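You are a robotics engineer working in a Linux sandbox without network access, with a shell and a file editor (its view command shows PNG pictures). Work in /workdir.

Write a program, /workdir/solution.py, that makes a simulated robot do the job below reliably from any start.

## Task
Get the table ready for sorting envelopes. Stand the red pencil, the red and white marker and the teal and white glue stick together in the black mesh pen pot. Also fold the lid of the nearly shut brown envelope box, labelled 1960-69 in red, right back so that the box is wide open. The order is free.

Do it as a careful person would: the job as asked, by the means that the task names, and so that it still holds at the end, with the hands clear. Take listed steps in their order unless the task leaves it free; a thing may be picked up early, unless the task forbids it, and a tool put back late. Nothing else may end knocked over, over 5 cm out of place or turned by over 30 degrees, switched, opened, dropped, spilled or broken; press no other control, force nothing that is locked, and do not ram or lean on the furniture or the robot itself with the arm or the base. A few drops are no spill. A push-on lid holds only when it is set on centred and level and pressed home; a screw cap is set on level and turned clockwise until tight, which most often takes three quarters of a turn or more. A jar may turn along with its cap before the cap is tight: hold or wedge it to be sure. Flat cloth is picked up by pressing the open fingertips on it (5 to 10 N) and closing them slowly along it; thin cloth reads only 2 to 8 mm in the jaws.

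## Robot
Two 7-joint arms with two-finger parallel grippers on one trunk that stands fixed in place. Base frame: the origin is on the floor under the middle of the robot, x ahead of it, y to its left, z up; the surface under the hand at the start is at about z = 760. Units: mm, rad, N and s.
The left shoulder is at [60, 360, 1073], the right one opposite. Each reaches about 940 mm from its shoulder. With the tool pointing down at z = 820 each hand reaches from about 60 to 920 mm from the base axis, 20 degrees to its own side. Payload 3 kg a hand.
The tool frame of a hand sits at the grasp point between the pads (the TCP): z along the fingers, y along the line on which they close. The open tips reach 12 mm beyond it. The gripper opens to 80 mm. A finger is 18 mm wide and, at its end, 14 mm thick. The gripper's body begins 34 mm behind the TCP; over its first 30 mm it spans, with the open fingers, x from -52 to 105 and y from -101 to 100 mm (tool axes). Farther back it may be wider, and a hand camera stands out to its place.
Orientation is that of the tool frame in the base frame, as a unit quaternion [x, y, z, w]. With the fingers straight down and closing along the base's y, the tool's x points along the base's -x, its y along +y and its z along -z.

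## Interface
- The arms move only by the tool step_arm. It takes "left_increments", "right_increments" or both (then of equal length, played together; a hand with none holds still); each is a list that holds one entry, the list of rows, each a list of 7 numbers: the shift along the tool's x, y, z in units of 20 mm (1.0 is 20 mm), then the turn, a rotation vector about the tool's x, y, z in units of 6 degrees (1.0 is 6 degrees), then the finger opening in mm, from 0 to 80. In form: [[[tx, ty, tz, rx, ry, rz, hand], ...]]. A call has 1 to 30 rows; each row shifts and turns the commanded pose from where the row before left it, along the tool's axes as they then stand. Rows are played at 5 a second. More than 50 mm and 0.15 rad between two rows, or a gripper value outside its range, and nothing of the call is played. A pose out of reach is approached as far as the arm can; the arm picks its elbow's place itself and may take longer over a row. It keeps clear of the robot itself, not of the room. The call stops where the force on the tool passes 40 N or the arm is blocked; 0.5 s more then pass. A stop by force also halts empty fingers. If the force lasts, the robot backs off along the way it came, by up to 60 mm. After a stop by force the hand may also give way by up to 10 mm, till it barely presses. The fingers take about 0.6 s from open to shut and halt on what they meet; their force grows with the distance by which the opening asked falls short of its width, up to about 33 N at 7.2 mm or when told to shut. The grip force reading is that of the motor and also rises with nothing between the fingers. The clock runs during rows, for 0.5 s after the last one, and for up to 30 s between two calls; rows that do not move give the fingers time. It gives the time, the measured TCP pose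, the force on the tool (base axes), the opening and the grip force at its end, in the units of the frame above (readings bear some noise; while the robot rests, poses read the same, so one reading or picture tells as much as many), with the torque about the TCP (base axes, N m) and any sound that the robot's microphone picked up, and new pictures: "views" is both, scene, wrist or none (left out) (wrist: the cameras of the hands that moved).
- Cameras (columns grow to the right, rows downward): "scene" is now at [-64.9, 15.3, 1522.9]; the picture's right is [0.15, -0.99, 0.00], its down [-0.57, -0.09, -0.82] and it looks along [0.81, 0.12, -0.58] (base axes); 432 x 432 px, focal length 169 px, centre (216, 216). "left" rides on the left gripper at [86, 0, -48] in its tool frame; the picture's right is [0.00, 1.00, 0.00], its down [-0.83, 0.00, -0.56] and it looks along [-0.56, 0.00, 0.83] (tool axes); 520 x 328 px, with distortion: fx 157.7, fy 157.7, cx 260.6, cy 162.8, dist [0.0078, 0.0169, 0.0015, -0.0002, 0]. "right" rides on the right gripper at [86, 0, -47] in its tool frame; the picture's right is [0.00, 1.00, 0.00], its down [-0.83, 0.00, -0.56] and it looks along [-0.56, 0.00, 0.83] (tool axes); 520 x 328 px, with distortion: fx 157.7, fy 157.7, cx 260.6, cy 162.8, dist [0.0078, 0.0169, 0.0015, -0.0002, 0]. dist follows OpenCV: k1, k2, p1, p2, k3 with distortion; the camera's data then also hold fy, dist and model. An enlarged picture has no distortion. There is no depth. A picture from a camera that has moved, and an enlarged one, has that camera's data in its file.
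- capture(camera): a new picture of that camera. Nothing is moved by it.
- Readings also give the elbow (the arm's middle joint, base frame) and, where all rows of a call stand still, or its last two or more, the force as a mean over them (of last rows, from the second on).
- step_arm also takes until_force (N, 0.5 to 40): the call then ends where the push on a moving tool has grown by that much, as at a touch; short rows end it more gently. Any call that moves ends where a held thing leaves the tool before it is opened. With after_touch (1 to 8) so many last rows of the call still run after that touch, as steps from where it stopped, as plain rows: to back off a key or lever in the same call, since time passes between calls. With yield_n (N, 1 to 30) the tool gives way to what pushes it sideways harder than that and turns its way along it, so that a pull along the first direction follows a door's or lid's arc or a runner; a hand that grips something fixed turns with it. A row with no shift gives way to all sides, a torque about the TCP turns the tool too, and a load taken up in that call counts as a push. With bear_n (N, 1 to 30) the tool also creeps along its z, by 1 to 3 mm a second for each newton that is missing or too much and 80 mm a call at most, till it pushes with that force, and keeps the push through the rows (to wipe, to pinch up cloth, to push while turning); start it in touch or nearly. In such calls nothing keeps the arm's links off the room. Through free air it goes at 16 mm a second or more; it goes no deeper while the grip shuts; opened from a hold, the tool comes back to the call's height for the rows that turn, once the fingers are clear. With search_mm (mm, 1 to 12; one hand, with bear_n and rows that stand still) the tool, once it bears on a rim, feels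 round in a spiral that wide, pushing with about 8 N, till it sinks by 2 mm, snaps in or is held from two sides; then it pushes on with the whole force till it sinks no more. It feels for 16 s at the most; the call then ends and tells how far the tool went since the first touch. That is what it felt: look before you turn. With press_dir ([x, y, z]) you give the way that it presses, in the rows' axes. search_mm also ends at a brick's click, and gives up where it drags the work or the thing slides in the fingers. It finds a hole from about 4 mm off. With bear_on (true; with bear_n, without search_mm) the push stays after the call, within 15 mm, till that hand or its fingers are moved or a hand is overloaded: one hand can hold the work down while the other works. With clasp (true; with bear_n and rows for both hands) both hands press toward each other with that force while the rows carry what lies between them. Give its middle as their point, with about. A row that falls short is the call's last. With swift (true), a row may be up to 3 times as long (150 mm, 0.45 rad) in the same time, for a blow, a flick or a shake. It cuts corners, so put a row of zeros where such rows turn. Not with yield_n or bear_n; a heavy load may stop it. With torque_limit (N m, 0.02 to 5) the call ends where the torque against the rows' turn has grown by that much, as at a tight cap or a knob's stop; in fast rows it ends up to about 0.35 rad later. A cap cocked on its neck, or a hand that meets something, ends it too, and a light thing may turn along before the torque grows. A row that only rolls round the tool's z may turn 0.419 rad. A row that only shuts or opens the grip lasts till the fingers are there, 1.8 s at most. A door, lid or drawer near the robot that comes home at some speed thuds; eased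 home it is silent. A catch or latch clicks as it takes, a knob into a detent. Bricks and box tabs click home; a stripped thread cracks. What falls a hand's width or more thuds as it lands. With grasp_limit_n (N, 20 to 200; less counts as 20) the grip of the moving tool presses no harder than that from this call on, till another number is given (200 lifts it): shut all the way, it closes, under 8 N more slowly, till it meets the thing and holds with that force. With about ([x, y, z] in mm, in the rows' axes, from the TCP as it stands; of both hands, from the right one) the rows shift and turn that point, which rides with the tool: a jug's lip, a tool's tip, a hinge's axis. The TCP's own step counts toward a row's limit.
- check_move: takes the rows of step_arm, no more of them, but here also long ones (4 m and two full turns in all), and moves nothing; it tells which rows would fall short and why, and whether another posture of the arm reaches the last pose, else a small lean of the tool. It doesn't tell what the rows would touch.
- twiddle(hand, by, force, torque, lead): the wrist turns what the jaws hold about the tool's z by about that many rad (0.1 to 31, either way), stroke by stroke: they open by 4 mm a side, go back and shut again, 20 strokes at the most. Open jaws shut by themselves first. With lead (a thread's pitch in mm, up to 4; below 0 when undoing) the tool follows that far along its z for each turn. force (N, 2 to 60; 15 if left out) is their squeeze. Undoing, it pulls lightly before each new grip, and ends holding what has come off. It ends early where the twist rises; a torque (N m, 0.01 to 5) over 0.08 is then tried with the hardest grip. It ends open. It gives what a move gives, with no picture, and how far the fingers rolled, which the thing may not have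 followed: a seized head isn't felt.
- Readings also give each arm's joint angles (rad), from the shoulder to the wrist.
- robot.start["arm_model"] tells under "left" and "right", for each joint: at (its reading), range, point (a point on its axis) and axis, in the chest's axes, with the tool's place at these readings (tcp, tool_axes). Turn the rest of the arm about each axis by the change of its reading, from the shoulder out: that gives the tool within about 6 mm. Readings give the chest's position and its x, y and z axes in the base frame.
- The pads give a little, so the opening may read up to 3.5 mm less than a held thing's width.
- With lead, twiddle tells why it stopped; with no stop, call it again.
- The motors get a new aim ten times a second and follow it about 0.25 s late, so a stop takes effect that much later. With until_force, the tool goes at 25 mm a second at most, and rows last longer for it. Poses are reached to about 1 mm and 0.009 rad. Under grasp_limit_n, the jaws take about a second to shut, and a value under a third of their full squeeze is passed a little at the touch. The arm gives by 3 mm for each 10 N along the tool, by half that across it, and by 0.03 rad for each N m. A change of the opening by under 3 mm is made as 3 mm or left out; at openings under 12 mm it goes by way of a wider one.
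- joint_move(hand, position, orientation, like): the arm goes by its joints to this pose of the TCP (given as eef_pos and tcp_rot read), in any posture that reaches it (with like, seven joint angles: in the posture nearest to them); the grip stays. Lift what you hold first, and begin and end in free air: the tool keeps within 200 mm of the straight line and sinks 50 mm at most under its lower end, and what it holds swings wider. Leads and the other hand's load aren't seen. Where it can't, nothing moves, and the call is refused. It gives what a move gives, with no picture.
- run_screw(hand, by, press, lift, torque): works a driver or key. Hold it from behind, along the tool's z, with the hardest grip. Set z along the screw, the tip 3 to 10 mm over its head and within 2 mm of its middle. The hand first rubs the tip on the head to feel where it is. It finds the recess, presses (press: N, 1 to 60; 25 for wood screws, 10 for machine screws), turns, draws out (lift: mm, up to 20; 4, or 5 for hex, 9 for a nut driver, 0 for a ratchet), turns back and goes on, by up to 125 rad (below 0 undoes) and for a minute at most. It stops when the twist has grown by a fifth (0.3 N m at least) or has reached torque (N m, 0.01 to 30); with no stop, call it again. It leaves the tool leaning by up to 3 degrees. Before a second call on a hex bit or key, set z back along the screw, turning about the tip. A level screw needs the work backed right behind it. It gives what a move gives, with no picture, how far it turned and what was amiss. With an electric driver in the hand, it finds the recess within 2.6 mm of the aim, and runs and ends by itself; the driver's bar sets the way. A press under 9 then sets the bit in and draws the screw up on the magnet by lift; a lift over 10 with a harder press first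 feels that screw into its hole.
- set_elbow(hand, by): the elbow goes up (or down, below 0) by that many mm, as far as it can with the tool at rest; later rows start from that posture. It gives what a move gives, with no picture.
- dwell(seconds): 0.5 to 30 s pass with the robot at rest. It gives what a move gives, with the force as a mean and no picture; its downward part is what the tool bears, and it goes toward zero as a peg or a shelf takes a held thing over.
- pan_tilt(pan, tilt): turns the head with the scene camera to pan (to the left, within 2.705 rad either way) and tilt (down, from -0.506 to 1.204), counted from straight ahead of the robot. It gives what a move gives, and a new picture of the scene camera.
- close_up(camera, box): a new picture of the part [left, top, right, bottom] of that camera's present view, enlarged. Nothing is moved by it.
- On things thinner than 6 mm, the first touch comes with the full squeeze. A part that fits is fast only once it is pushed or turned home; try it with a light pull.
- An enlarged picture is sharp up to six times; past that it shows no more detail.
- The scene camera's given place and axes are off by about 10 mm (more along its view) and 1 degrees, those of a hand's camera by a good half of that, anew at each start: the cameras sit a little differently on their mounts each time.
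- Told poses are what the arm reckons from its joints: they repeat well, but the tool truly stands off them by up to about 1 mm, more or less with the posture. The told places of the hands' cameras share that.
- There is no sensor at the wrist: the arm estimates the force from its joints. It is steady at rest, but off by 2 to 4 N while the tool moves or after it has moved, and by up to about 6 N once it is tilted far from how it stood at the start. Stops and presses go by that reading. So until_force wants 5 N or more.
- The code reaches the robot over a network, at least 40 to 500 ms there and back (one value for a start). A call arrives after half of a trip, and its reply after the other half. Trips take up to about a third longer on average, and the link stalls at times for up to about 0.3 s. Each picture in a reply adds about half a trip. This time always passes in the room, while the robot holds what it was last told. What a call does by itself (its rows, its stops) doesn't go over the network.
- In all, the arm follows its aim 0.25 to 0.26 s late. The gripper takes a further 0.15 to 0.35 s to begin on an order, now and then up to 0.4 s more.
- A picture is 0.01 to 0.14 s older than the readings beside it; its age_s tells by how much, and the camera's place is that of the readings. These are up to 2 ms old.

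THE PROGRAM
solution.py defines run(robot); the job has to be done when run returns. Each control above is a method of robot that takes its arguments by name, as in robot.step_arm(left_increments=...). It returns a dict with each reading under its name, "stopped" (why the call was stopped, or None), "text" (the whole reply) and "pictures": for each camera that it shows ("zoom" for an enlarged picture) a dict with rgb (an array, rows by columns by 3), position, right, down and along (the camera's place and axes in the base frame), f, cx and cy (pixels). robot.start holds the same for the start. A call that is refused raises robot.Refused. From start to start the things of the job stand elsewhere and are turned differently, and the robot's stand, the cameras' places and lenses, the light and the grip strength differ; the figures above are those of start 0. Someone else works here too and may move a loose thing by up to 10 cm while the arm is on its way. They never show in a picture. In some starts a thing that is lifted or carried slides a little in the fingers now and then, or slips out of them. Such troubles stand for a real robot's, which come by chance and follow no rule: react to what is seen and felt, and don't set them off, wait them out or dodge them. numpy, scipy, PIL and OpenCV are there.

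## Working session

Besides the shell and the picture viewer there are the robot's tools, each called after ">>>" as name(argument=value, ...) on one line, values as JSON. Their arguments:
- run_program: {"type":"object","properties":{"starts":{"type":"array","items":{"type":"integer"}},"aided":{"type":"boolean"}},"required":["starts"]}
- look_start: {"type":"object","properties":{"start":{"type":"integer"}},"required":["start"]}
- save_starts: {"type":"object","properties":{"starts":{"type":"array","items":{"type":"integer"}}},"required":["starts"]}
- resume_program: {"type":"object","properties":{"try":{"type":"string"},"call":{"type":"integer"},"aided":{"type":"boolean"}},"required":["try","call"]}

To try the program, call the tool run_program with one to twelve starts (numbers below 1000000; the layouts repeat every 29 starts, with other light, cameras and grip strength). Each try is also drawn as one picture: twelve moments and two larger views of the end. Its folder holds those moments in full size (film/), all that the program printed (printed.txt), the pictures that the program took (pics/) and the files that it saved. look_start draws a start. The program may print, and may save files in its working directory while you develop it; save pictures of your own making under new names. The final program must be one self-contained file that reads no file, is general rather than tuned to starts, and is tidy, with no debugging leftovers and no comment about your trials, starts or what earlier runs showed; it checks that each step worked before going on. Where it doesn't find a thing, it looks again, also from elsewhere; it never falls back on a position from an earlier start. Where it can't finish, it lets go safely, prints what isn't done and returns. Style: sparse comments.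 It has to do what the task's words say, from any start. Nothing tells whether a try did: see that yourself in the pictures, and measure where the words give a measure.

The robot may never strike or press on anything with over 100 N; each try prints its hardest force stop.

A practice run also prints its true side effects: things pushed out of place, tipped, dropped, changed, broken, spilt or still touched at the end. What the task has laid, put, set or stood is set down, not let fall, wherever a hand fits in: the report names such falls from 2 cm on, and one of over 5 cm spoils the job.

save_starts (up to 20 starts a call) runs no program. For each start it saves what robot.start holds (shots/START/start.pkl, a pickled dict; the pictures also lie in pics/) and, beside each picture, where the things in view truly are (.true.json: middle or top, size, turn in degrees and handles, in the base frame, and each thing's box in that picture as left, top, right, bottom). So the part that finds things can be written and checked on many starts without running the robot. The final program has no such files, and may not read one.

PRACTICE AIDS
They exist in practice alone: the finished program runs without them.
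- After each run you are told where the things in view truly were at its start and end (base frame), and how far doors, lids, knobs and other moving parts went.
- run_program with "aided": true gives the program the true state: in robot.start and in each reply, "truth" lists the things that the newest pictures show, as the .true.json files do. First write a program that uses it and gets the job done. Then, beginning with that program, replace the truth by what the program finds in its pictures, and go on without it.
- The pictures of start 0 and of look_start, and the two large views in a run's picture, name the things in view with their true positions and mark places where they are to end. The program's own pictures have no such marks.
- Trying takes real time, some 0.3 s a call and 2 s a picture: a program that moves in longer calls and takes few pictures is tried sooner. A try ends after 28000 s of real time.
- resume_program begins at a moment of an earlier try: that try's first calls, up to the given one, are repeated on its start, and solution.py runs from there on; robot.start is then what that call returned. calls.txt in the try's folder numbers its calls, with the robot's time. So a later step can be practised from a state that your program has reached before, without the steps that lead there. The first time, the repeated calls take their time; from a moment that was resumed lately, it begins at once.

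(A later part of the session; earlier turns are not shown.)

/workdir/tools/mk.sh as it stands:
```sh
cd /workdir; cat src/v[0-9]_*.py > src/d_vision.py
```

```bash
cd /workdir && cat src/b_things.py src/c_view.py src/dev.py src/z_dev.py
```

```text
# ---------------------------------------------------------------- things

@dataclass(frozen=True)
class Kind:
    """A rod-shaped thing. Its tinted parts and its outline of (place, radius) count from its cap or point."""
    name: str
    length: float
    radius: float
    inset: float
    tint: int
    tinted: tuple
    outline: tuple


RED, TEAL, LIGHT = range(3)
GLUE = Kind("glue stick", 97, 12.4, 13, TEAL, ((0, 39),), ((0, 11.5), (2, 12.4), (39, 12.4), (41, 12)))
MARKER = Kind("marker", 135, 9, 20, RED, ((0, 46), (127, 135)), ((0, 8), (3, 9.2), (46, 9.2), (49, 8.3)))
PENCIL = Kind("pencil", 175, 3.8, 26, RED, ((15.5, 152), (166, 175)), ((0, 0.4), (15.5, 3.8)))
KINDS = (GLUE, MARKER, PENCIL)

POT = "pen pot"
POT_RADIUS, POT_INSIDE, POT_FLOOR, POT_RIM = 40.0, 36.0, TABLE + 4, TABLE + 98
LID_WIDTH, SKIRT_OUT, SKIRT_DEPTH, HINGE_Z, LID_AT_REST = 181.0, 189.0, 62.0, TABLE + 123, 18.2


@dataclass
class Rod:
    head: np.ndarray
    tail: np.ndarray

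    @property
    def middle(self):
        return (self.head + self.tail) / 2

    @property
    def axis(self):
        return unit(self.tail - self.head)

    @property
    def standing(self):
        return abs(self.axis[2]) > 0.7

    def moved(self, pos, rot):
        return Rod(pos + rot @ self.head, pos + rot @ self.tail)

    def seen_from(self, pos, rot):
        return Rod(rot.T @ (self.head - pos), rot.T @ (self.tail - pos))

    def apart(self, other):
        return max(norm(self.head - other.head), norm(self.tail - other.tail))

    def distance(self, points):
        """How far the points lie beside it, seen from above."""
        return segment_distance(points[..., :2], self.head[:2], self.tail[:2])


@dataclass
class Box:
    """The envelope box: the near end of its hinge, the hinge's heading and the lid's angle."""
    x: float
    y: float
    yaw: float
    angle: float

    def place(self, local):
        return np.array([self.x, self.y, 0]) + np.asarray(local, float) @ turn(Z, self.yaw).T

    def local(self, points):
        return np.moveaxis((points - [self.x, self.y, 0]) @ turn(Z, self.yaw), -1, 0)

    def on_lid(self, back, out, up, angle=None):
        """A point that lies back along the hinge, out from it, and up from the lid's top."""
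        a = np.radians(self.angle if angle is None else angle)
        return self.place([back, up * np.sin(a) - out * np.cos(a), HINGE_Z + out * np.sin(a) + up * np.cos(a)])


def hand_outline(opening):
    """Points on the fingers, the hand, its camera and the wrist, in the tool frame."""
    def grid(xs, ys, zs):
        return np.stack(np.meshgrid(xs, ys, zs), -1).reshape(-1, 3)

    across, ring = np.linspace(-101, 101, 17), heading(circle(22.5))
    fingers = [grid([-9, 0, 9], np.outer([1, -1], [opening / 2, opening / 2 + thick]), [z])
               for z, thick in ((12, 14), (3, 14), (-5.5, 14), (-8, 17.5), (-13, 20), (-19, 23), (-28, 26))]
    return np.vstack([
        *fingers, grid([-20, 0, 20], across, [-34]), grid([-30, 30], across, [-65, -100]),
        grid([-52], [-17, 0, 17], [-45, -68, -90]), grid([72, 88, 105], [-16, 0, 16], [-33, -68]), [[52, 0, -75]],
        90 * ring - 118 * Z, 60 * ring - 170 * Z])


def placed(points, pos, rot):
    """Points of the tool frame in the base frame, for each of many poses."""
    return pos[:, None] + points @ rot.transpose(0, 2, 1)


class Desk:
    """What is known of the table top. Its edges and the row of things at its back count from the box's hinge."""
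    FRONT, LEFT = -362, 330
    BACK_ROW = ((-15, 135, 520, 190), (-1, -175, 0, 125), (24, -1300, -175, 190), (-90, -1300, -488, 45))

    def __init__(self):
        self.box = self.pot = self.taken = None
        self.rods, self.inside = {}, {}

    def blocks(self, points, without):
        """For each thing: how far the points lie beside it, and how high it is."""
        x, y, _ = self.box.local(points)
        lid = (-9, -5 if self.box.angle > 90 else -201, 195, 190)
        for front, right, left, height in (*self.BACK_ROW, lid) if self.box not in without else ():
            yield np.hypot(np.maximum(front - x, 0), y - np.clip(y, right, left)), TABLE + height
        for kind, rod in self.rods.items():
            if kind not in without:
                yield rod.distance(points) - kind.radius, TABLE + (kind.length if rod.standing else 2 * kind.radius)
        if self.pot is not None and POT not in without:
            yield norm((points - self.pot)[..., :2]) - POT_RADIUS, POT_RIM + 3
        for kind, top in self.inside.items():
            yield Rod(top, top + (self.pot - top) / 4).distance(points) - kind.radius, top[2]

    def clearance(self, pos, rot, opening, without=()):
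        """The hand's least distance from the things, for each pose."""
        points = placed(hand_outline(opening), pos, rot)
        return np.min([np.hypot(np.maximum(beside, 0), np.maximum(points[..., 2] - top, 0)).min(1)
                       for beside, top in self.blocks(points, without)], 0, initial=999)

    def ground(self, points, margin):
        """The height of what stands under the points, or within the margin beside them."""
        return np.max([np.where(beside <= margin, top, TABLE) for beside, top in self.blocks(points, ())], 0)

    def from_edge(self, points):
        x, y, _ = self.box.local(points)
        return np.minimum(x - self.FRONT, self.LEFT - y)

    def room(self, points, without=()):
        """How far the points lie from the things and from the table's edges."""
        return np.min([self.from_edge(points)] + [beside for beside, _ in self.blocks(points, without)], 0)

    def holds(self, points, margin):
        """Whether the points lie over the front part of the table, and not in the pot."""
        outside = self.pot is None or norm((points - self.pot)[..., :2]) > POT_RADIUS - margin
        return outside & (self.from_edge(points) > -margin) & (self.box.local(points)[0] < 25 + margin)


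# ---------------------------------------------------------------- cameras

class View:
    """A picture with its camera; the error is a shift and a turn along the camera's own axes."""

    def __init__(self, picture, error=np.zeros(6)):
        axes = frame(picture["along"], np.asarray(picture["right"], float))
        self.centre = picture["position"] + axes @ error[:3]
        self.axes = axes @ Rotation.from_rotvec(error[3:]).as_matrix()
        self.f, self.middle = picture["f"], np.array([picture["cx"], picture["cy"]])
        self.rgb = picture["rgb"]
        if picture.get("dist") is not None:
            lens = np.array([[self.f, 0, self.middle[0]], [0, picture["fy"], self.middle[1]], [0, 0, 1]])
            plain = lens.copy()
            plain[1, 1] = self.f
            self.rgb = cv2.undistort(self.rgb, lens, np.asarray(picture["dist"], float), None, plain)
        self.size = np.array(self.rgb.shape[1::-1])

    @cached_property
    def tints(self):
        """How red and how teal each pixel is, from 0 to 1, and the logarithm of how light."""
        r, g, b = cv2.split(cv2.GaussianBlur(self.rgb.astype(np.float32), (0, 0), 0.6))
        red = (r - np.maximum(g, b) - 0.8 * np.maximum(g - b, 0)) / (r + 20)
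        teal = (np.minimum(g, b) - r - 0.8 * np.abs(g - b)) / (g + 20)
        light = np.log(np.minimum(np.minimum(r, g), b) + 15)
        return cv2.merge([np.clip((red - 0.17) / 0.25, 0, 1), np.clip((teal - 0.1) / 0.22, 0, 1), light])

    def project(self, points):
        local = (points - self.centre) @ self.axes
        depth = local[..., 2:]
        return np.where(depth > 5, self.f * local[..., :2] / np.maximum(depth, 5) + self.middle, -1e4)

    def rays(self, pixels):
        flat = (np.asarray(pixels, float) - self.middle) / self.f
        return unit(np.concatenate([flat, np.ones_like(flat[..., :1])], -1) @ self.axes.T)

    def on_level(self, pixels, z):
        rays = self.rays(pixels)
        return self.centre + rays * (z - self.centre[2]) / np.minimum(rays[..., 2:], -1e-3)

    def sees(self, points):
        pixels = self.project(points)
        return ((pixels > 2) & (pixels < self.size - 2)).all(-1)

    def sample(self, image, points):
        """The image's values where the points show; nan where they don't."""
        pixels = (self.project(points) - 0.5).astype(np.float32).reshape(-1, 2)
        rows = -(-len(pixels) // 1024)
        pixels = np.resize(pixels, (rows, 1024, 2))
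        values = cv2.remap(image, pixels, None, cv2.INTER_LINEAR, borderValue=(np.nan,) * 4)
        return values.reshape(rows * 1024, -1)[:points[..., 0].size].reshape(points.shape[:-1] + image.shape[2:])


class Cameras:
    def __init__(self, robot, state, arms):
        self.robot, self.state = robot, state
        self.mounts = {}
        for arm in arms:
            view = View(robot.start["pictures"][arm.name])
            self.mounts[arm.name] = (view, arm.rot.T @ (view.centre - arm.pos), arm.rot.T @ view.axes)

    def tool_for(self, arm, eye, rot):
        """The tool's place that brings the hand's camera to the eye point."""
        return eye - rot @ self.mounts[arm.name][1]

    def wide(self, arm):
        return View(self.robot.capture(camera=arm.name)["pictures"][arm.name], arm.camera_error)

    def close(self, arm, points):
        """A picture by the hand's camera, enlarged around the points."""
        view, shift, axes = self.mounts[arm.name]
        view.centre, view.axes = arm.pos + arm.rot @ shift, arm.rot @ axes
        pixels = np.clip(view.project(points), 0, view.size)
        low, high = pixels.min(0) - 12, pixels.max(0) + 12
        half = view.size * np.clip(((high - low) / view.size).max(), 0.2, 1) / 2
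        middle = np.clip((low + high) / 2, half, view.size - half)
        reply = self.robot.close_up(camera=arm.name, box=[*(middle - half).tolist(), *(middle + half).tolist()])
        return View(reply["pictures"]["zoom"], arm.camera_error)

    def head(self, points, zoom):
        """A picture by the head's camera, pieced together from enlarged parts that cover the points."""
        aim = points.mean(0) - [-60, 0, 1510]
        reply = self.robot.pan_tilt(pan=float(np.arctan2(aim[1], aim[0])), tilt=float(np.arctan2(-aim[2], norm(aim[:2]))))
        self.state.update(reply)
        view = View(reply["pictures"]["scene"])
        pixels = np.clip(view.project(points), 0, view.size)
        side = view.size[0] * min(1, view.f / zoom)
        low = np.minimum(pixels.min(0), view.size - side)
        span = np.maximum(pixels.max(0) - low, side)
        scale = zoom / view.f
        whole = np.zeros((*np.round(span * scale).astype(int)[::-1], 3), np.uint8)
        middle = (view.middle - low) * scale
        corners = [np.linspace(0, s - side, int(np.ceil((s - 3) / (side - 2)))) for s in span]
        for left in low[0] + corners[0]:
            for top in low[1] + corners[1]:
                part = self.robot.close_up(camera="scene", box=[float(v) for v in (left, top, left + side, top + side)])
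                part = View(part["pictures"]["zoom"])
                k = zoom / part.f
                warp = np.column_stack([k * np.eye(2), middle - 0.5 - k * (part.middle - 0.5)])
                cv2.warpAffine(part.rgb, warp, whole.shape[1::-1], whole, borderMode=cv2.BORDER_TRANSPARENT)
        view.rgb, view.f, view.middle, view.size = whole, zoom, middle, np.array(whole.shape[1::-1])
        return view

import pickle as _pk
from PIL import Image as _Im
class Dev:
    """development wrapper: logs calls and saves pictures with their data"""
    def __init__(s,robot):
        s._r=robot; s.start=robot.start; s.Refused=robot.Refused; s.n=0; s.truth={}; s.state={}; s.tag=''; s.arms={}; s.log=[]
        s._note(robot.start,'start',{})
    def _note(s,r,name,kw):
        for t in r.get('truth',[]) or []:
            s.truth[t['name']]=t
        s.state.update({k:v for k,v in r.items() if k not in('pictures','text','truth')})
        s.log.append((s.n,name,{k:v for k,v in kw.items() if 'increments' not in k},dict(s.state),r.get('truth'),r.get('stopped'),s.tag))
        for c,p in (r.get('pictures') or {}).items():
            d=dict(p); d['state']=dict(s.state); d['truth']=r.get('truth'); d['cam']=kw.get('camera',c); d['box']=kw.get('box')
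            ok,buf=cv2.imencode('.png',p['rgb'][...,::-1]); d['rgb']=None; d['png']=buf.tobytes()
            d['err']={k:v.camera_error.copy() for k,v in getattr(s,'arms',{}).items()}
            _pk.dump(d,open(f"p{s.n:03d}_{d['cam']}{'_z' if c=='zoom' else ''}_{s.tag}.pkl",'wb'))
        if r.get('stopped') and 'as much as was asked' not in r['stopped']: print(f'   [{s.n}] {name} stopped:',r['stopped'])
        for k in r:
            if ('sound' in k or 'heard' in k) and r[k]: print(f'   [{s.n}] {k}',r[k])
    def __getattr__(s,name):
        f=getattr(s._r,name)
        def call(**kw):
            s.n+=1
            try: r=f(**kw)
            except s.Refused as e:
                print(f'   [{s.n}] {name} refused:',e); raise
            s._note(r,name,kw)
            if name=='check_move' and 'every row is in reach' not in r['text']: print(f'   [{s.n}] check:',r['text'][:300].replace('\n',' / '))
            return r
        return call

import functools as _ft, time as _time
def _trace(cls,names):
    for n in names:
        def mk(f,n):
            @_ft.wraps(f)
            def g(self,*a,**k):
                old=DEV.tag; DEV.tag=n.replace('_','')+''.join('-'+x.name.split()[0] for x in a if isinstance(x,Kind))
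                if n in ('set_down','push_clear','fold_lid'): print(f"[{DEV.n}] {DEV.tag}")
                t0=_time.process_time(); n0=DEV.n
                try:
                    r=f(self,*a,**k)
                    if n=='plan_grasp':
                        if r is None: print(f'[{DEV.n}] no grasp')
                        else: print(f'[{DEV.n}]',a[0].name[:4],r.arm.name[0],r.pos[:2].round(),round(np.degrees(bearing(r.rot)[1])),'' if r.direct else 'relay')
                    if n=='has_slid' and r: print(f'[{DEV.n}] slid',INFO[:2])
                    if n=='inspect_pot': DEV.notes.append((DEV.n,'inside',[k.name for k in self.desk.inside]))
                    return r
                finally: DEV.tag=old; DEV.notes.append((DEV.n,n,n0,round(_time.process_time()-t0,1)))
            return g
        setattr(cls,n,mk(getattr(cls,n),n))
_trace(Job,[n for n in ['calibrate','survey','measure_box','locate','inspect_pot','plan_grasp','look_again','close_on','push_clear','has_slid','carry','come_over','set_down','insert','stand','fold_lid','check_lid','recover'] if hasattr(Job,n)])
def run(robot):
    global DEV,DEBUG
    np.set_printoptions(precision=2,suppress=True)
    DEV=Dev(robot); DEV.notes=[]
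    job=Job(DEV); DEV.arms={a.name:a for a in job.arms}
    t=_time.time()
    try: job.run()
    finally: _pk.dump(DEV.log,open('log.pk','wb')); _pk.dump(DEV.notes,open('notes.pk','wb'))
    print('real',round(_time.time()-t),'cpu',round(_time.process_time()),'calls',DEV.n)
```

```bash
cd /workdir && cat src/v1_calib.py src/v2_rods.py src/v3_pot.py src/v4_box.py
```

```text
# ---------------------------------------------------------------- seeing

def level_grid(centre, span, step, z):
    """Points of a level plane round the centre, by rows of x and columns of y."""
    xs, ys = (c + np.arange(-int(s / step), int(s / step) + 1) * step for c, s in zip(centre, span))
    return np.stack(np.meshgrid(xs, ys, [z], indexing="ij"), -1)[:, :, 0]


def brightness(view):
    return np.log(view.rgb.astype(np.float32).mean(2) + 12)


def landmarks(view):
    """Rays to marked spots of a view, along the camera's own axes, and what the spots look like from above."""
    grid = level_grid(view.centre, (480, 480), 1.5, TABLE)
    flat = view.sample(brightness(view), grid)
    seen = ndimage.binary_erosion(np.isfinite(flat), iterations=6)
    flat = np.nan_to_num(flat, nan=float(np.nanmedian(flat)))
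    flat = np.uint8(128 + 127 * np.tanh(2.5 * (flat - cv2.GaussianBlur(flat, (0, 0), 14))))
    spots, looks = cv2.SIFT_create(2500, contrastThreshold=0.02).detectAndCompute(flat, np.uint8(seen))
    if len(spots) < 2:
        return None
    points = grid[0, 0] + 1.5 * np.array([[spot.pt[1] - 0.25, spot.pt[0] - 0.25, 0] for spot in spots])
    return unit(points - view.centre) @ view.axes, looks


def camera_error(views):
    """How a hand's camera sits off its told place, such that its rays to the same spot meet."""
    marks = [(view, mark) for view in views for mark in [landmarks(view)] if mark]
    pairs = []
    for (a, (rays_a, looks_a)), (b, (rays_b, looks_b)) in combinations(marks, 2):
        pairs += [(a.centre, a.axes, rays_a[m.queryIdx], b.centre, b.axes, rays_b[m.trainIdx])
                  for m, other in cv2.BFMatcher().knnMatch(looks_a, looks_b, k=2) if m.distance < 0.75 * other.distance]
    if len(pairs) < 30:
        raise Trouble("too little to see for setting up the camera")
    centre_a, axes_a, rays_a, centre_b, axes_b, rays_b = map(np.array, zip(*pairs))

    def misses(error):
        """By what angle each pair of rays misses sideways, and along the base line the table or the floor."""
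        spin = Rotation.from_rotvec(error[3:]).as_matrix()
        u, v = np.einsum("nij,nj->ni", axes_a @ spin, rays_a), np.einsum("nij,nj->ni", axes_b @ spin, rays_b)
        a, b = centre_a + axes_a @ error[:3], centre_b + axes_b @ error[:3]
        base = unit(b - a)
        aside = (np.cross(u, v) * base).sum(1) / np.hypot(norm(np.cross(u, base)), norm(np.cross(v, base)))
        along = []
        for z in (TABLE, 0):
            on_a, on_b = u * (z - a[:, 2:]) / u[:, 2:], v * (z - b[:, 2:]) / v[:, 2:]
            way = unit(base * [1, 1, 0])
            along.append(((a + on_a - b - on_b) * way).sum(1) / np.hypot(norm(on_a), norm(on_b)))
        return np.array([aside, *along])

    scale = np.repeat([6.0, 0.012], 3)
    error = np.zeros(6)
    for spread, levels in ((0.012, False), (0.004, False), (0.003, True), (0.0015, True)):
        near = np.abs(misses(error)) < 4 * spread
        near[1:] &= near[0] & levels
        error = least_squares(lambda e: np.append(misses(e)[near] / spread, 0.5 * e / scale), error,
                              x_scale=scale, loss="cauchy").x
    return error


def is_tinted(kind, along):
    return np.any([(along >= start) & (along <= end) for start, end in kind.tinted], 0)


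def rod_scores(view, kind, heads, axes, potted=False):
    """From 0 to 1, how well the picture shows a rod at each place. In the pot, only its upper part counts."""
    along = np.linspace(0, kind.length, 22)[1:-1]
    along = np.append(along, [kind.tinted[0][0] - 5, kind.tinted[0][1] + 6])
    line = heads[:, None] + along[:, None] * axes[:, None]
    side = unit(np.cross(axes, view.centre - heads))[:, None]
    flank = side * (kind.radius + 2.5 + 1.5 * norm(line - view.centre)[..., None] / view.f)
    near, aslant = line + 0.9 * kind.radius * np.cross(side, axes[:, None]), 0.35 * kind.radius * side
    *middle, left, right = view.sample(view.tints, np.stack([near - aslant, near + aslant, line + flank, line - flank]))
    middle = np.maximum(*middle)
    apart = middle - 0.7 * np.maximum(left, right) - 0.3 * np.minimum(left, right)
    tinted = is_tinted(kind, along)
    pale = np.clip(apart[..., LIGHT] / 0.5, -0.3, 1) - middle[..., kind.tint]
    marks = np.nan_to_num(np.where(tinted, apart[..., kind.tint], pale))
    if kind is PENCIL and not potted:
        marks = np.where(tinted, np.fmax(marks, 0.6 * pale), marks)
    counts = (line[..., 2] > TABLE + 60 * potted)[:, :-2]
    shares = [(marks[:, :-2] * (counts & part)).sum(1) / np.maximum((counts & part).sum(1), 1)
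              for part in (tinted[:-2], ~tinted[:-2])]
    weight = 0.85 if kind is PENCIL else 0.5
    overrun = np.nan_to_num(middle[:, -2:, kind.tint]).mean(1)
    return weight * shares[0] + (1 - weight) * shares[1] - 0.1 * overrun


def draw_rod(kind, rod, eye, rays, soft):
    """How far each ray meets the rod, and how far a tinted part of it, with edges softened over an angle."""
    start, slope = (eye - rod.head) @ rod.axis, rays @ rod.axis
    offset, across = eye - rod.head - start * rod.axis, rays - slope[:, None] * rod.axis
    sine = np.maximum(norm(across), 0.02)
    reach = -(across @ offset) / sine ** 2
    miss, along = norm(offset + reach[:, None] * across), start + reach * slope
    radius = np.interp(along, *np.transpose(kind.outline))
    chord = np.sqrt(np.maximum(radius ** 2 - miss ** 2, 0) + 0.3) * slope / sine
    blur = soft * norm(eye - rod.head - np.clip(along, 0, kind.length)[:, None] * rod.axis)

    def ramp(mm):
        return np.clip(0.5 + 0.5 * mm / blur, 0, 1)

    cover = ramp(radius - miss) * ramp((kind.length / 2 + np.abs(chord) - np.abs(along - kind.length / 2)) * sine)
    tint = sum((ramp((along - chord - low) * sine) if low > 0 else 1)
               * (ramp((high - along + chord) * sine) if high < kind.length else 1) for low, high in kind.tinted)
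    return cover, cover * tint


def fit_rod(view, kind, place, start, doubt=lambda p: ()):
    """The numbers for which place(numbers) is the rod that the picture shows, and what is left unexplained."""
    numbers = np.array(start, float)
    for margin, soft in ((7, 1.5), (3, 0.5)):
        rod = place(numbers)
        distance = norm(rod.middle - view.centre)
        corners = view.project(np.array([end + 25 * way for end in (rod.head, rod.tail) for way in (*np.eye(3), *-np.eye(3))]))
        low, high = np.clip(corners.min(0), 0, view.size - 2), np.clip(corners.max(0), 2, view.size)
        stride = max(1, int(0.6 * soft * view.f / distance))
        pixels = np.mgrid[int(low[0]):int(high[0]):stride, int(low[1]):int(high[1]):stride].reshape(2, -1).T
        rays = view.rays(pixels + 0.5)
        soft = max(soft / distance, 1.3 / view.f)
        near = draw_rod(kind, rod, view.centre, rays, soft + margin / distance)[0] > 0
        rays, seen = rays[near], view.tints[pixels[near, 1], pixels[near, 0]]
        cover, tint = draw_rod(kind, rod, view.centre, rays, soft)
        if min((cover < 0.1).sum(), (tint > 0.5).sum()) < 8:
            return numbers, np.inf
        ground = np.median(seen[cover < 0.1, LIGHT])
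        rise = max(np.percentile(seen[cover - tint >= 0.5 * (cover - tint).max(), LIGHT], 60) - ground, 0.4)
        solid = np.maximum(seen[:, kind.tint], np.clip((seen[:, LIGHT] - ground) / rise * 1.4 - 0.3, 0, 1))

        def misses(p):
            cover, tint = draw_rod(kind, place(p), view.centre, rays, soft)
            return np.concatenate([np.append(0.7 * (cover - solid), tint - seen[:, kind.tint]) * 30 / len(rays) ** 0.5,
                                   doubt(p)])

        fit = least_squares(lambda shift: misses(numbers + shift - 100), np.full(len(numbers), 100.0),
                            diff_step=1e-3, xtol=2e-4, max_nfev=15)
        numbers = numbers + fit.x - 100
    return numbers, fit.cost


def lying(kind, p):
    """A rod flat on the table: its middle, and its heading in degrees."""
    middle, way = np.array([p[0], p[1], TABLE + kind.radius]), heading(np.radians(p[2])) * kind.length / 2
    return Rod(middle - way, middle + way)


def upright(kind, p, sign):
    """A rod on end, its head up or, with a sign of -1, down."""
    middle, way = np.array([p[0], p[1], TABLE + kind.length / 2]), sign * Z * kind.length / 2
    return Rod(middle + way, middle - way)


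def find_rod(view, kind, allowed):
    """The rod of that kind on the table, with its middle at a place that is allowed, or None."""
    rows, columns = np.nonzero(view.tints[..., kind.tint] > 0.4)
    pixels, cap = np.column_stack([columns, rows]) + 0.5, np.mean(kind.tinted[0])

    def seeds(z):
        points = view.on_level(pixels, z)
        points = points[allowed(points, kind.length / 2 - cap + 5)]
        return points[np.unique(np.round(points[:, :2] / 3), axis=0, return_index=True)[1]]

    caps = seeds(TABLE + kind.radius)
    caps = caps[::len(caps) // 700 + 1]
    angles = np.tile(np.arange(0, 360, 5 if kind is PENCIL else 10), len(caps))
    axes = heading(np.radians(angles))
    heads = np.repeat(caps, len(angles) // max(len(caps), 1), 0) - cap * axes
    ways = [(partial(lying, kind), heads, axes, angles[:, None])]
    for sign in (1, -1) if kind is not PENCIL else ():
        heads = seeds(TABLE + kind.length / 2 + sign * (kind.length / 2 - cap)) + sign * cap * Z
        ways.append((partial(upright, kind, sign=sign), heads, np.tile(-sign * Z, (len(heads), 1)), heads[:, :0]))
    best = (0.5, None)
    for place, heads, axes, more in ways:
        middles = heads + axes * kind.length / 2
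        kept = allowed(middles, 0)
        if kept.any():
            scores = rod_scores(view, kind, heads[kept], axes[kept])
            if scores.max() > 0.35:
                start = np.append(middles[kept][scores.argmax(), :2], more[kept][scores.argmax()])
                starts = [start]
                if kind is PENCIL:
                    starts.append(start + [*heading(np.radians(start[2]))[:2] * (2 * cap - kind.length), 180])
                numbers, left = min((fit_rod(view, kind, place, start) for start in starts), key=lambda fit: fit[1])
                rod = place(numbers)
                score = rod_scores(view, kind, rod.head[None], rod.axis[None])[0]
                if DEBUG: print('   ',kind.name,rod.middle.round(1),rod.axis.round(2),'coarse %.2f fine %.2f left %.1f'%(scores.max(),score,left))
                best = max(best, (score, rod), key=lambda pair: pair[0])
    return best[1]


def find_held(view, kind, held, pos, rot):
    """How the rod sits in the tool frame now: it may have slid along itself or swung about the pads, most likely down.

    Rod and camera lie in the tool's plane of x and z, whose points are complex numbers here."""
    eye, head, axis, middle, up = (p[0] + 1j * p[2] for p in (
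        rot.T @ (view.centre - pos), held.head, held.axis, held.middle, rot[2]))
    rays = np.exp(1j * np.radians(np.arange(62, 168, 0.3)))
    swing, slide = np.mgrid[-45:46, -30:31].reshape(2, -1, 1)
    spin, unmoved = np.exp(-1j * np.radians(swing)), len(swing) // 2
    offset, slope = (eye / spin - head) / axis - slide, rays / spin / axis
    sides = np.sort([(edge - offset.imag) / slope.imag for edge in (-kind.radius, kind.radius)], 0)
    ends = np.sort([(edge - offset.real) / slope.real for edge in (0.5, kind.length - 0.5)], 0)
    reach = np.maximum(sides[0], ends[0])
    meets = (reach > 0) & (reach + 2 < np.minimum(sides[1], ends[1]))

    line = eye + rays * np.minimum(np.abs(sides[0, unmoved]), 170)
    points = pos + np.column_stack([line.real, 0 * line.real, line.imag]) @ rot.T
    aside = np.append(np.linspace(-0.6, 0.6, 5) * kind.radius, [kind.radius + 6, -kind.radius - 6])
    *seen, left, right = view.sample(view.tints, points + np.multiply.outer(aside, rot[:, 1])[:, None])
    seen = np.sort(seen, 0)[3]
    tint = seen[:, kind.tint]
    pale = np.clip((seen - np.minimum(left, right))[:, LIGHT] / 0.6, 0, 1) * (1 - tint)
    pale = np.where((eye / rays).imag < -15, pale, 0.45 * (1 - tint))  # says nothing between the fingers
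    marks = np.where(is_tinted(kind, offset.real + reach * slope.real), tint + 0.3 * pale, pale) - 0.45
    rise = (((middle + slide * axis) * spin - middle) * np.conj(up)).real
    steep = (axis * np.conj(up)).real ** 4
    doubt = np.hypot(swing * (0.2 + 0.25 * steep), slide * (0.5 - 0.4 * steep)) + 0.4 * np.maximum(rise, 0)
    scores = np.nansum(marks * meets, 1) - doubt[:, 0]
    best = scores.argmax()
    if True: global INFO; INFO = swing[best, 0], slide[best, 0], scores[best], scores[unmoved], scores[best] - scores[unmoved]
    if scores[best] < scores[unmoved] + 2.5:
        return held
    return held.moved(slide[best] * held.axis, np.eye(3)).moved(0, turn(Y, np.radians(swing[best, 0])))
DEBUG=False


def ring_scores(view, centre, span, step, radius, z):
    """For the places of a level grid, how well the picture's edges follow a ring round them."""
    reach = int((radius + 6) / step)
    grid = level_grid(centre, np.asarray(span) + reach * step, step, z)
    flat = view.sample(brightness(view), grid)
    slope = np.nan_to_num(np.gradient(cv2.GaussianBlur(flat, (0, 0), 0.9 / step), step)).astype(np.float32)
    slope = slope[0] + 1j * slope[1]
    edges = slope ** 2 / (np.abs(slope) ** 2 + 0.02 ** 2) * (np.nan_to_num(flat) < np.log(170))
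    offset = np.mgrid[-reach:reach + 1, -reach:reach + 1] * step
    offset = offset[0] + 1j * offset[1]
    band = np.exp(-0.5 * ((np.abs(offset) - radius) / 1.6) ** 2)
    scores = fftconvolve(edges, band * np.exp(-2j * np.angle(offset)), "valid").real
    seen = fftconvolve(np.isfinite(flat), band, "valid")
    return grid[reach:-reach, reach:-reach], scores / np.maximum(seen, 0.35 * band.sum())


def find_pot(view, centre, span):
    """The middle of the pot's foot, known by its rim and its base ring, or None."""
    step = max(0.7, min(norm(centre - view.centre) / view.f, max(span) / 120))
    grid, rim = ring_scores(view, centre, span, step, 39.3, POT_RIM - 3)
    base = ring_scores(view, centre, span, step, 39.8, TABLE + 11)[1]
    scores = rim + 0.6 * ndimage.maximum_filter(base, int(2 / step) * 2 + 1) + 0.2 * base
    best = np.unravel_index(scores.argmax(), scores.shape)
    if DEBUG:
        far = norm(grid - grid[best]) > 25
        global INFO; INFO = rim[best], base[best], scores[best], scores[far].max() if far.any() else 0
    return at_height(grid[best], TABLE) if scores[best] > 0.8 else None


def pot_has_moved(view, pot):
    """Whether the place of the rim is in view and the rim is not there."""
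    if view.sees(at_height(pot, POT_RIM) + POT_RADIUS * heading(circle(10))).mean() < 0.35:
        return False
    grid, rim = ring_scores(view, pot, (20, 20), 0.7, 39.3, POT_RIM - 3)
    near = norm((grid - pot)[..., :2]) < 7
    if DEBUG: global INFO; INFO = rim[near].max(), rim[~near].max(), *(grid.reshape(-1,3)[rim.argmax()] - pot)[:2]
    return rim[near].max() < max(0.2, 0.8 * rim[~near].max())


def marks_in_pot(view, pot, z):
    """A level grid over the pot, its points' distance from the middle, and where it shows red, teal and white."""
    grid = level_grid(pot, (70, 70), 1, z)
    red, teal, light = np.moveaxis(np.nan_to_num(view.sample(view.tints, grid)), -1, 0)
    out = norm((grid - pot)[..., :2])
    return grid, out, (red > 0.4, teal > 0.4, light > np.percentile(light[out < 30], 25) + 1)


def taken_places(view, pot):
    """The points of the pot's mouth under which something stands."""
    grid, out, marks = marks_in_pot(view, pot, POT_RIM + 3)
    return grid[ndimage.binary_opening(np.any(marks, 0), iterations=2) & (out < POT_INSIDE)]


def find_in_pot(view, kind, pot):
    """The top of such a rod if it stands in the pot, else None. A thick one shows as a disc, the pencil as a line."""
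    grid, out, marks = marks_in_pot(view, pot, POT_FLOOR + min(kind.length, MARKER.length))
    size = ndimage.distance_transform_edt(ndimage.binary_fill_holes(marks[kind.tint]))
    if kind is GLUE:
        size = np.maximum(size, ndimage.distance_transform_edt(ndimage.binary_fill_holes(marks[LIGHT])) - 3.5)
    size *= out < (32 if kind is GLUE else 52)
    disc = grid[np.unravel_index(size.argmax(), size.shape)] if size.max() > 6.2 else None
    if DEBUG: global INFO; INFO = 0, size.max()
    if kind is not PENCIL:
        return disc
    feet = level_grid(pot, (32, 32), 4, POT_FLOOR).reshape(-1, 3)
    feet = feet[norm((feet - pot)[:, :2]) < 33]
    rests = at_height(pot + np.multiply.outer([33, 24], heading(circle(6))).reshape(-1, 3), POT_RIM)
    axes = unit(rests[:, None] - feet).reshape(-1, 3)
    feet = np.tile(feet, (len(rests), 1))
    tops = feet + kind.length * axes
    scores = np.maximum(rod_scores(view, kind, feet, axes, True), rod_scores(view, kind, tops, -axes, True))
    if disc is not None:
        scores *= norm(view.on_level(view.project(tops), disc[2]) - disc) > 14
    if DEBUG: INFO = scores.max(), 0
    return tops[scores.argmax()] if scores.max() > 0.6 else None


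def warmth(view):
    """Red less blue: high on brown card, low on the table, the label and the envelopes."""
    return cv2.GaussianBlur(view.rgb[..., 0].astype(np.float32) - view.rgb[..., 2], (0, 0), 0.7)


def front_marks(width):
    """Pairs of points, a warm one and a cold one, across the edges of the box's front and of its label."""
    edges = (((-3, 0), (-167, 0), (0, 1), 14), ((2, 8), (2, 100), (-1, 0), 8), ((-172, 8), (-172, 60), (1, 0), 3),
             ((-31, 17), (-130, 17), (0, -1), 8), ((-31, 51), (-130, 51), (0, 1), 8), ((-26, 21), (-26, 47), (1, 0), 4),
             ((-135, 21), (-135, 47), (-1, 0), 4), ((-51, 21), (-51, 47), (-1, 0), 2))
    pairs = np.hstack([np.linspace(start, end, count) + width * np.multiply.outer([1, -1], way)[:, None]
                       for start, end, way, count in edges])
    return np.insert(pairs + [0, TABLE], 0, 1.5, -1)


def lid_angle(view, box):
    """The lid's angle: at rest while card covers the envelopes, else that of its edge against the dark."""
    warm = warmth(view)
    card = np.nanmedian(view.sample(warm, box.place([[1.5, y, TABLE + 62] for y in range(-160, -10, 5)])))
    top = view.sample(warm, box.place([[x, y, HINGE_Z] for x in range(25, 90, 8) for y in range(-165, -75, 8)]))
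    if not (top < 0.5 * card).mean() > 0.5:
        return LID_AT_REST
    angles = np.arange(60, 200, 2.0)
    pairs = np.array([[[box.on_lid(0, out, up, angle) for out in range(15, 115, 5)] for up in (-7, 7)] for angle in angles])
    inner, outer = view.sample(warm, pairs).transpose(1, 0, 2)
    return angles[np.nan_to_num(np.tanh((inner - outer) / (0.5 * card))).mean(1).argmax()]


def find_box(view, near=None):
    """The box with the label and the nearly shut lid or, near where it was, with its lid at any angle; or None."""
    warm = warmth(view)

    def best_of(middle, span, step, yaws, width):
        marks, skirt = front_marks(width), [[0, y, HINGE_Z + 14] for y in range(-160, -100, 10)]
        places = level_grid(middle, span, step, 0).reshape(-1, 1, 3)
        best = (-1, None)
        for yaw in yaws:
            warmer, colder = view.sample(warm, places + (marks @ turn(Z, yaw).T)[:, None])
            scores = np.nan_to_num(np.tanh((warmer - colder) / 18)).mean(1)
            if near is None:
                shut = np.nan_to_num(view.sample(warm, places + skirt @ turn(Z, yaw).T)).mean(1)
                scores *= np.clip(shut / np.maximum(np.nan_to_num(warmer[:, :14]).mean(1), 10), 0.4, 1)
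            if scores.max() > best[0]:
                best = (scores.max(), Box(*places[scores.argmax(), 0, :2], yaw, LID_AT_REST))
        return best

    middle, span = ((near.x, near.y), (60, 60)) if near else ((680, 100), (180, 320))
    score, box = best_of(middle, span, 4, np.radians([-12, -6, 0, 6, 12]), 5)
    for step, width in ((1.5, 3), (0.5, 1.5)):
        box = best_of((box.x, box.y), (4 * step, 4 * step), step, box.yaw + np.radians(np.arange(-3, 4) * step * 0.7), width)[1]
    if DEBUG: global INFO; INFO = score
    if score < 0.5:
        return None
    box.angle = lid_angle(view, box)
    return box
```

```bash
cd /workdir && ls tools runs | head -120; cat tools/lg.py tools/trk.py tools/trod.py tools/tsurv.py
```

```text
runs:
002_start1
004_start0
005_start0
006_start0
007_start0
008_start9
009_start0
010_start0
011_start0
012_start1
012_start13
012_start15
012_start2
012_start26
012_start4
013_start10
013_start11
013_start12
013_start2
013_start20
013_start25
013_start3
013_start5
013_start6
013_start7
013_start8
013_start9
014_start0
015_start1
015_start10
015_start2
015_start20
015_start25
015_start3
015_start4
015_start5
015_start6
015_start7
015_start8
015_start9

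tools:
ds.py
ed.py
geo.py
k1.py
k2.py
lg.py
mk.sh
mont.py
pm.py
slips.py
tab.py
tbox.py
tboxavg.py
tcal.py
tcol.py
tfing.py
tfol.py
th2.py
theld.py
tin.py
tin2.py
tpot.py
tprof.py
tring.py
trk.py
trod.py
tsurv.py
# lg.py rundir from to : call log
import sys,pickle,numpy as np
sys.path.insert(0,'tools')
from scipy.spatial.transform import Rotation as R
np.set_printoptions(precision=2,suppress=True,linewidth=220)
log=pickle.load(open(sys.argv[1]+'/log.pk','rb')); a,b=int(sys.argv[2]),int(sys.argv[3])
prev=None
for n,name,kw,s,tr,stop,tag in log:
    if a<=n<=b:
        out=f"{n} {s['time_s']:.0f}s {name} [{tag}] "+' '.join(f'{k}={np.round(v,2).tolist() if not isinstance(v,str) else v}' for k,v in kw.items() if k in('until_force','position','hand','like'))
        for arm in('left','right'):
            if prev is None or n==a or np.abs(np.subtract(prev[arm+'_joint angles'],s[arm+'_joint angles'])).max()>0.003 or abs(prev[arm+'_finger_gap']-s[arm+'_finger_gap'])>0.5:
                r=R.from_quat(s[arm+'_tcp_rot']).as_matrix(); az,t=np.degrees([np.arctan2(r[0,1],-r[1,1]),np.arctan2(r[2,0],-r[2,2])])
                out+=f"\n      {arm[0]} {np.round(s[arm+'_eef_pos']).astype(int).tolist()} az{az:.0f} t{t:.0f} gap{s[arm+'_finger_gap']} q{np.round(s[arm+'_joint angles'],2).tolist()} F{np.round(s[arm+'_wrist_force']).astype(int).tolist()}"
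        print(out,stop[:70] if stop else '')
    prev=s
# track of true places through a run: trk.py rundir [names]
import sys,glob,pickle,numpy as np
last={}
names=sys.argv[2:] or ['glue stick','marker pen','pencil','pen pot','sixties envelope box lid']
for f in sorted(glob.glob(sys.argv[1]+'/p*.pkl')):
    d=pickle.load(open(f,'rb')); out=[]
    for t in d['truth'] or []:
        if t['name'] in names:
            c=np.array(t['centre'])
            if t['name'] not in last or np.linalg.norm(c-last[t['name']])>2.5: out.append(f"{t['name'].split()[0] if 'pot' not in t['name'] else 'pot'} {c.astype(int).tolist()} y{t.get('yaw')} t{t.get('tilt')} {t.get('now','')}"); last[t['name']]=c
    if out: print(f.split('/')[-1][:-4],d['state']['time_s'],'; '.join(out))
import sys,time,re; sys.path.insert(0,'tools')
from ds import *
np.set_printoptions(precision=2,suppress=True,linewidth=200)
L=lib(); E=pickle.load(open('view/errs.pk','rb'))
K={'glue':(L.GLUE,'glue stick'),'marker':(L.MARKER,'marker pen'),'pencil':(L.PENCIL,'pencil')}
def near(c,span): return lambda p,m: (np.abs(p-c)[:,:2]<span+m).all(1)
res={k:[] for k in K}; bad=[]; ts=[]
for r in sys.argv[1:]:
  for k,(kind,name) in K.items():
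    last=None;cnt=0
    for f in sorted(glob.glob(f'{r}/p*lookagain-{k}.pkl')):
        d=load(f)
        if name not in d['T']: continue
        cnt+=1
        if cnt>9: break
        t=d['T'][name]; c=np.array(t['centre']); v=L.View(d,E[r,d['cam']]); t0=time.time()
        rod=L.find_rod(v,kind,near(c+[10,-8,0],45)); ts.append(time.time()-t0)
        if rod is None: print(f,'NONE',c,v.sees(c)); bad.append(f); continue
        e=rod.middle-c; dy=0
        if kind is not L.GLUE: dy=(np.degrees(np.arctan2(-rod.axis[1],-rod.axis[0]))-t['yaw']+180)%360-180
        a=rod.axis if not rod.standing else L.X
        sc=L.rod_scores(v,kind,rod.head[None],rod.axis[None])[0]
        res[k].append([e@a,e@np.cross(L.Z,a),e[2],dy,sc])
        if np.linalg.norm(e)>3.5 or abs(dy)>2.5: print(f,np.array(res[k][-1])); bad.append(f)
for k in K: a=np.array(res[k]); print(k,len(a),'median',np.median(a,0),'rms',a.std(0),'min score',a[:,4].min())
print('time',np.mean(ts),np.max(ts)); open('view/bad.txt','w').write(' '.join(bad))
import sys,time,re; sys.path.insert(0,'tools')
from ds import *
np.set_printoptions(precision=1,suppress=True,linewidth=200)
L=lib()
K={'glue':(L.GLUE,'glue stick'),'marker':(L.MARKER,'marker pen'),'pencil':(L.PENCIL,'pencil')}
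for r in sys.argv[1:]:
  hs=heads(r,'survey')
  for fs in hs[:1]+hs[1:][-1:]:
    v,T=stitched(L,fs); out=fs[0][5:24]; t0=time.time()
    for k,(kind,name) in K.items():
        rod=L.find_rod(v,kind,lambda p,m:(np.abs(p-[470,-20,0])[:,:2]<np.array([290,630])+m).all(1))
        c=np.array(T[name]['centre']) if name in T else None
        on=c is not None and 765-3<c[2]<810
        if rod is None: out+=f' | {k} '+('MISSED' if on else '-')
        else: out+=f' | {k} {(rod.middle-c)[:2] if on else "FALSE "+str(rod.middle)} %.2f'%L.rod_scores(v,kind,rod.head[None],rod.axis[None])[0]
    print(out,'%.1fs'%(time.time()-t0))
```

```bash
cd /workdir && cat tools/ds.py; sh tools/mk.sh; (timeout 500 python tools/trod.py runs/012_start1 runs/012_start13 runs/012_start15 runs/012_start26 runs/013_start10 runs/013_start20 runs/013_start6 2>&1 | tail -30)
```

```text
# dataset helpers
import sys,glob,pickle,cv2,numpy as np,os,types
ROOT='/workdir/'
def lib(vision=True):
    m=types.ModuleType('lib'); sys.modules['lib']=m
    src=''.join(open(ROOT+'src/'+f).read() for f in ['a_core.py','b_things.py','c_view.py']+(['d_vision.py'] if vision else []))
    open('/tmp/lib_src.py','w').write(src)
    exec(compile(src,'/tmp/lib_src.py','exec'),m.__dict__); return m
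def load(f):
    d=pickle.load(open(f,'rb')); d['rgb']=cv2.imdecode(np.frombuffer(d['png'],np.uint8),1)[...,::-1].copy()
    d['T']={t['name']:t for t in d['truth'] or []}; d['file']=f
    return d
def grid(ims,cols,out='view/m.png'):
    w=max(i.shape[1] for i in ims);h=max(i.shape[0] for i in ims)
    W=np.zeros((h*((len(ims)+cols-1)//cols),w*cols,3),np.uint8)
    for i,im in enumerate(ims): W[h*(i//cols):h*(i//cols)+im.shape[0],w*(i%cols):w*(i%cols)+im.shape[1]]=im
    cv2.imwrite(ROOT+out,W[...,::-1])
def label(im,s,y=12): cv2.putText(im,s,(3,y),0,0.42,(255,255,0),1,cv2.LINE_AA); return im
class Replay:
    """plays back a head() call from saved files"""
    def __init__(s,files): s.files=list(files); s.start=None
    def _n(s,k): d=load(s.files.pop(0)); s.last=d; s.T={**getattr(s,'T',{}),**d['T']}; return {'pictures':{k:d}}
    def pan_tilt(s,**k): return s._n('scene')
    def close_up(s,**k): return s._n('zoom')
def stitched(L,files,zoom=560):
    ds=[load(f) for f in files]; view=L.View(ds[0]); parts=ds[1:]
    b=np.array([d['box'] for d in parts]); low=b[:,:2].min(0); span=b[:,2:].max(0)-low
    scale=zoom/view.f; whole=np.zeros((*np.round(span*scale).astype(int)[::-1],3),np.uint8); middle=(view.middle-low)*scale
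    for d in parts:
        part=L.View(d); k=zoom/part.f
        warp=np.column_stack([k*np.eye(2),middle-0.5-k*(part.middle-0.5)])
        cv2.warpAffine(part.rgb,warp,whole.shape[1::-1],whole,borderMode=cv2.BORDER_TRANSPARENT)
    view.rgb,view.f,view.middle,view.size=whole,zoom,middle,np.array(whole.shape[1::-1])
    T={}
    for d in ds: T.update(d['T'])
    return view,T
def heads(run,tag):
    """groups of files of each head() call with that tag"""
    out=[]
    for f in sorted(glob.glob(f'{run}/p*_scene*_{tag}*.pkl')):
        if '_z_' in f: out[-1].append(f)
        else: out.append([f])
    return out
runs/012_start1/p143_left_z_lookagain-marker.pkl NONE [ 366. -215.  822.] True
runs/012_start1/p145_left_z_lookagain-marker.pkl NONE [ 366. -215.  822.] True
runs/012_start1/p147_left_z_lookagain-marker.pkl NONE [ 366. -215.  822.] True
glue 21 median [-0.6  -0.2   0.5   0.    0.88] rms [1.05 0.5  0.   0.   0.03] min score 0.8028150809307892
marker 33 median [ 0.97 -1.22  0.   -0.11  1.  ] rms [0.78 0.96 0.49 0.3  0.05] min score 0.8561427891254425
pencil 27 median [-1.41  0.11 -0.2   0.3   0.95] rms [0.61 0.52 0.   0.24 0.04] min score 0.8461866380439864
time 0.225743986311413 0.6857893466949463
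```

```bash
cd /workdir && (timeout 500 python tools/tsurv.py runs/015_start* 2>&1 | tail -30)
```

```text
015_start1/p033_sce | glue [-11.3 -10.4] 0.90 | marker [-10.5 -12.3] 0.95 | pencil [-11.7 -13. ] 0.97 0.8s
015_start1/p049_sce | glue [-11.3 -10.5] 0.90 | marker [-10.5 -12.3] 0.97 | pencil [-11.7 -13. ] 0.97 0.9s
015_start10/p033_sc | glue [32.3 17.8] 0.92 | marker [21.5  9.9] 0.89 | pencil [29.7 12.1] 0.97 0.8s
015_start2/p033_sce | glue [ 8.7 34. ] 0.94 | marker [ 6.  33.6] 0.97 | pencil [ 5.5 36.2] 0.93 0.6s
015_start20/p033_sc | glue [-4.7 -9.9] 0.89 | marker [-2.6 -2.1] 0.98 | pencil [0.9 4.2] 0.91 0.9s
015_start20/p376_sc | glue [-5.  -9.9] 0.89 | marker [-2.8 -2.1] 0.98 | pencil [0.8 4.3] 0.91 0.7s
015_start25/p033_sc | glue [13.  -9.7] 0.91 | marker [ 12.5 -13.6] 0.95 | pencil [ 12.7 -12.3] 0.95 0.6s
015_start3/p033_sce | glue [-4.8  5.9] 0.89 | marker [-3.6  7. ] 1.00 | pencil [-3.6  7.2] 0.93 0.9s
015_start3/p049_sce | glue [-4.7  5.9] 0.89 | marker [-3.6  6.9] 1.00 | pencil [-3.6  7.2] 0.94 0.7s
015_start4/p033_sce | glue [ 5.3 24.6] 0.90 | marker [-2.8 14. ] 0.96 | pencil [ 3.6 19. ] 0.98 0.5s
015_start4/p116_sce | glue FALSE [ 361.  -339.4  808.5] 0.81 | marker [-2.9 14. ] 0.96 | pencil [ 3.6 19.1] 0.97 0.5s
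015_start5/p033_sce | glue [0.4 9.6] 0.93 | marker [2.6 0.3] 0.91 | pencil [4.1 3.2] 0.98 0.7s
015_start5/p051_sce | glue [0.3 9.5] 0.93 | marker [2.5 0.4] 0.91 | pencil [3.9 3.3] 0.98 0.6s
015_start6/p033_sce | glue [20.7 -1.2] 0.89 | marker [14.7 -5.4] 0.97 | pencil [19.1 -5.9] 0.97 0.7s
015_start6/p051_sce | glue [20.7 -1.2] 0.89 | marker [14.6 -5.4] 0.97 | pencil [19.  -5.8] 0.97 0.6s
015_start7/p033_sce | glue [-0.7 -4.3] 0.90 | marker [-5.2 -7.4] 0.99 | pencil [-1.8 -3.7] 0.94 0.8s
015_start7/p051_sce | glue [-0.9 -4.4] 0.90 | marker [-5.4 -7.4] 0.99 | pencil [-2.  -3.6] 0.94 0.8s
015_start8/p033_sce | glue [10.7 -1.9] 0.92 | marker [13.1 -6.2] 0.91 | pencil [18.7 -6. ] 0.97 0.7s
015_start8/p083_sce | glue [12.4 -1.6] 0.93 | marker [12.8 -6.3] 0.89 | pencil [18.5 -6.2] 0.97 0.7s
015_start9/p033_sce | glue [-28.4  -2.1] 0.94 | marker [-32.7   2.3] 1.00 | pencil [-29.1  -1.9] 0.72 0.7s
015_start9/p159_sce | glue FALSE [ 510.6 -218.   808.5] 0.85 | marker FALSE [ 545.2 -213.9  827.5] 0.91 | pencil [-30.7  -3.8] 0.95 0.7s
```

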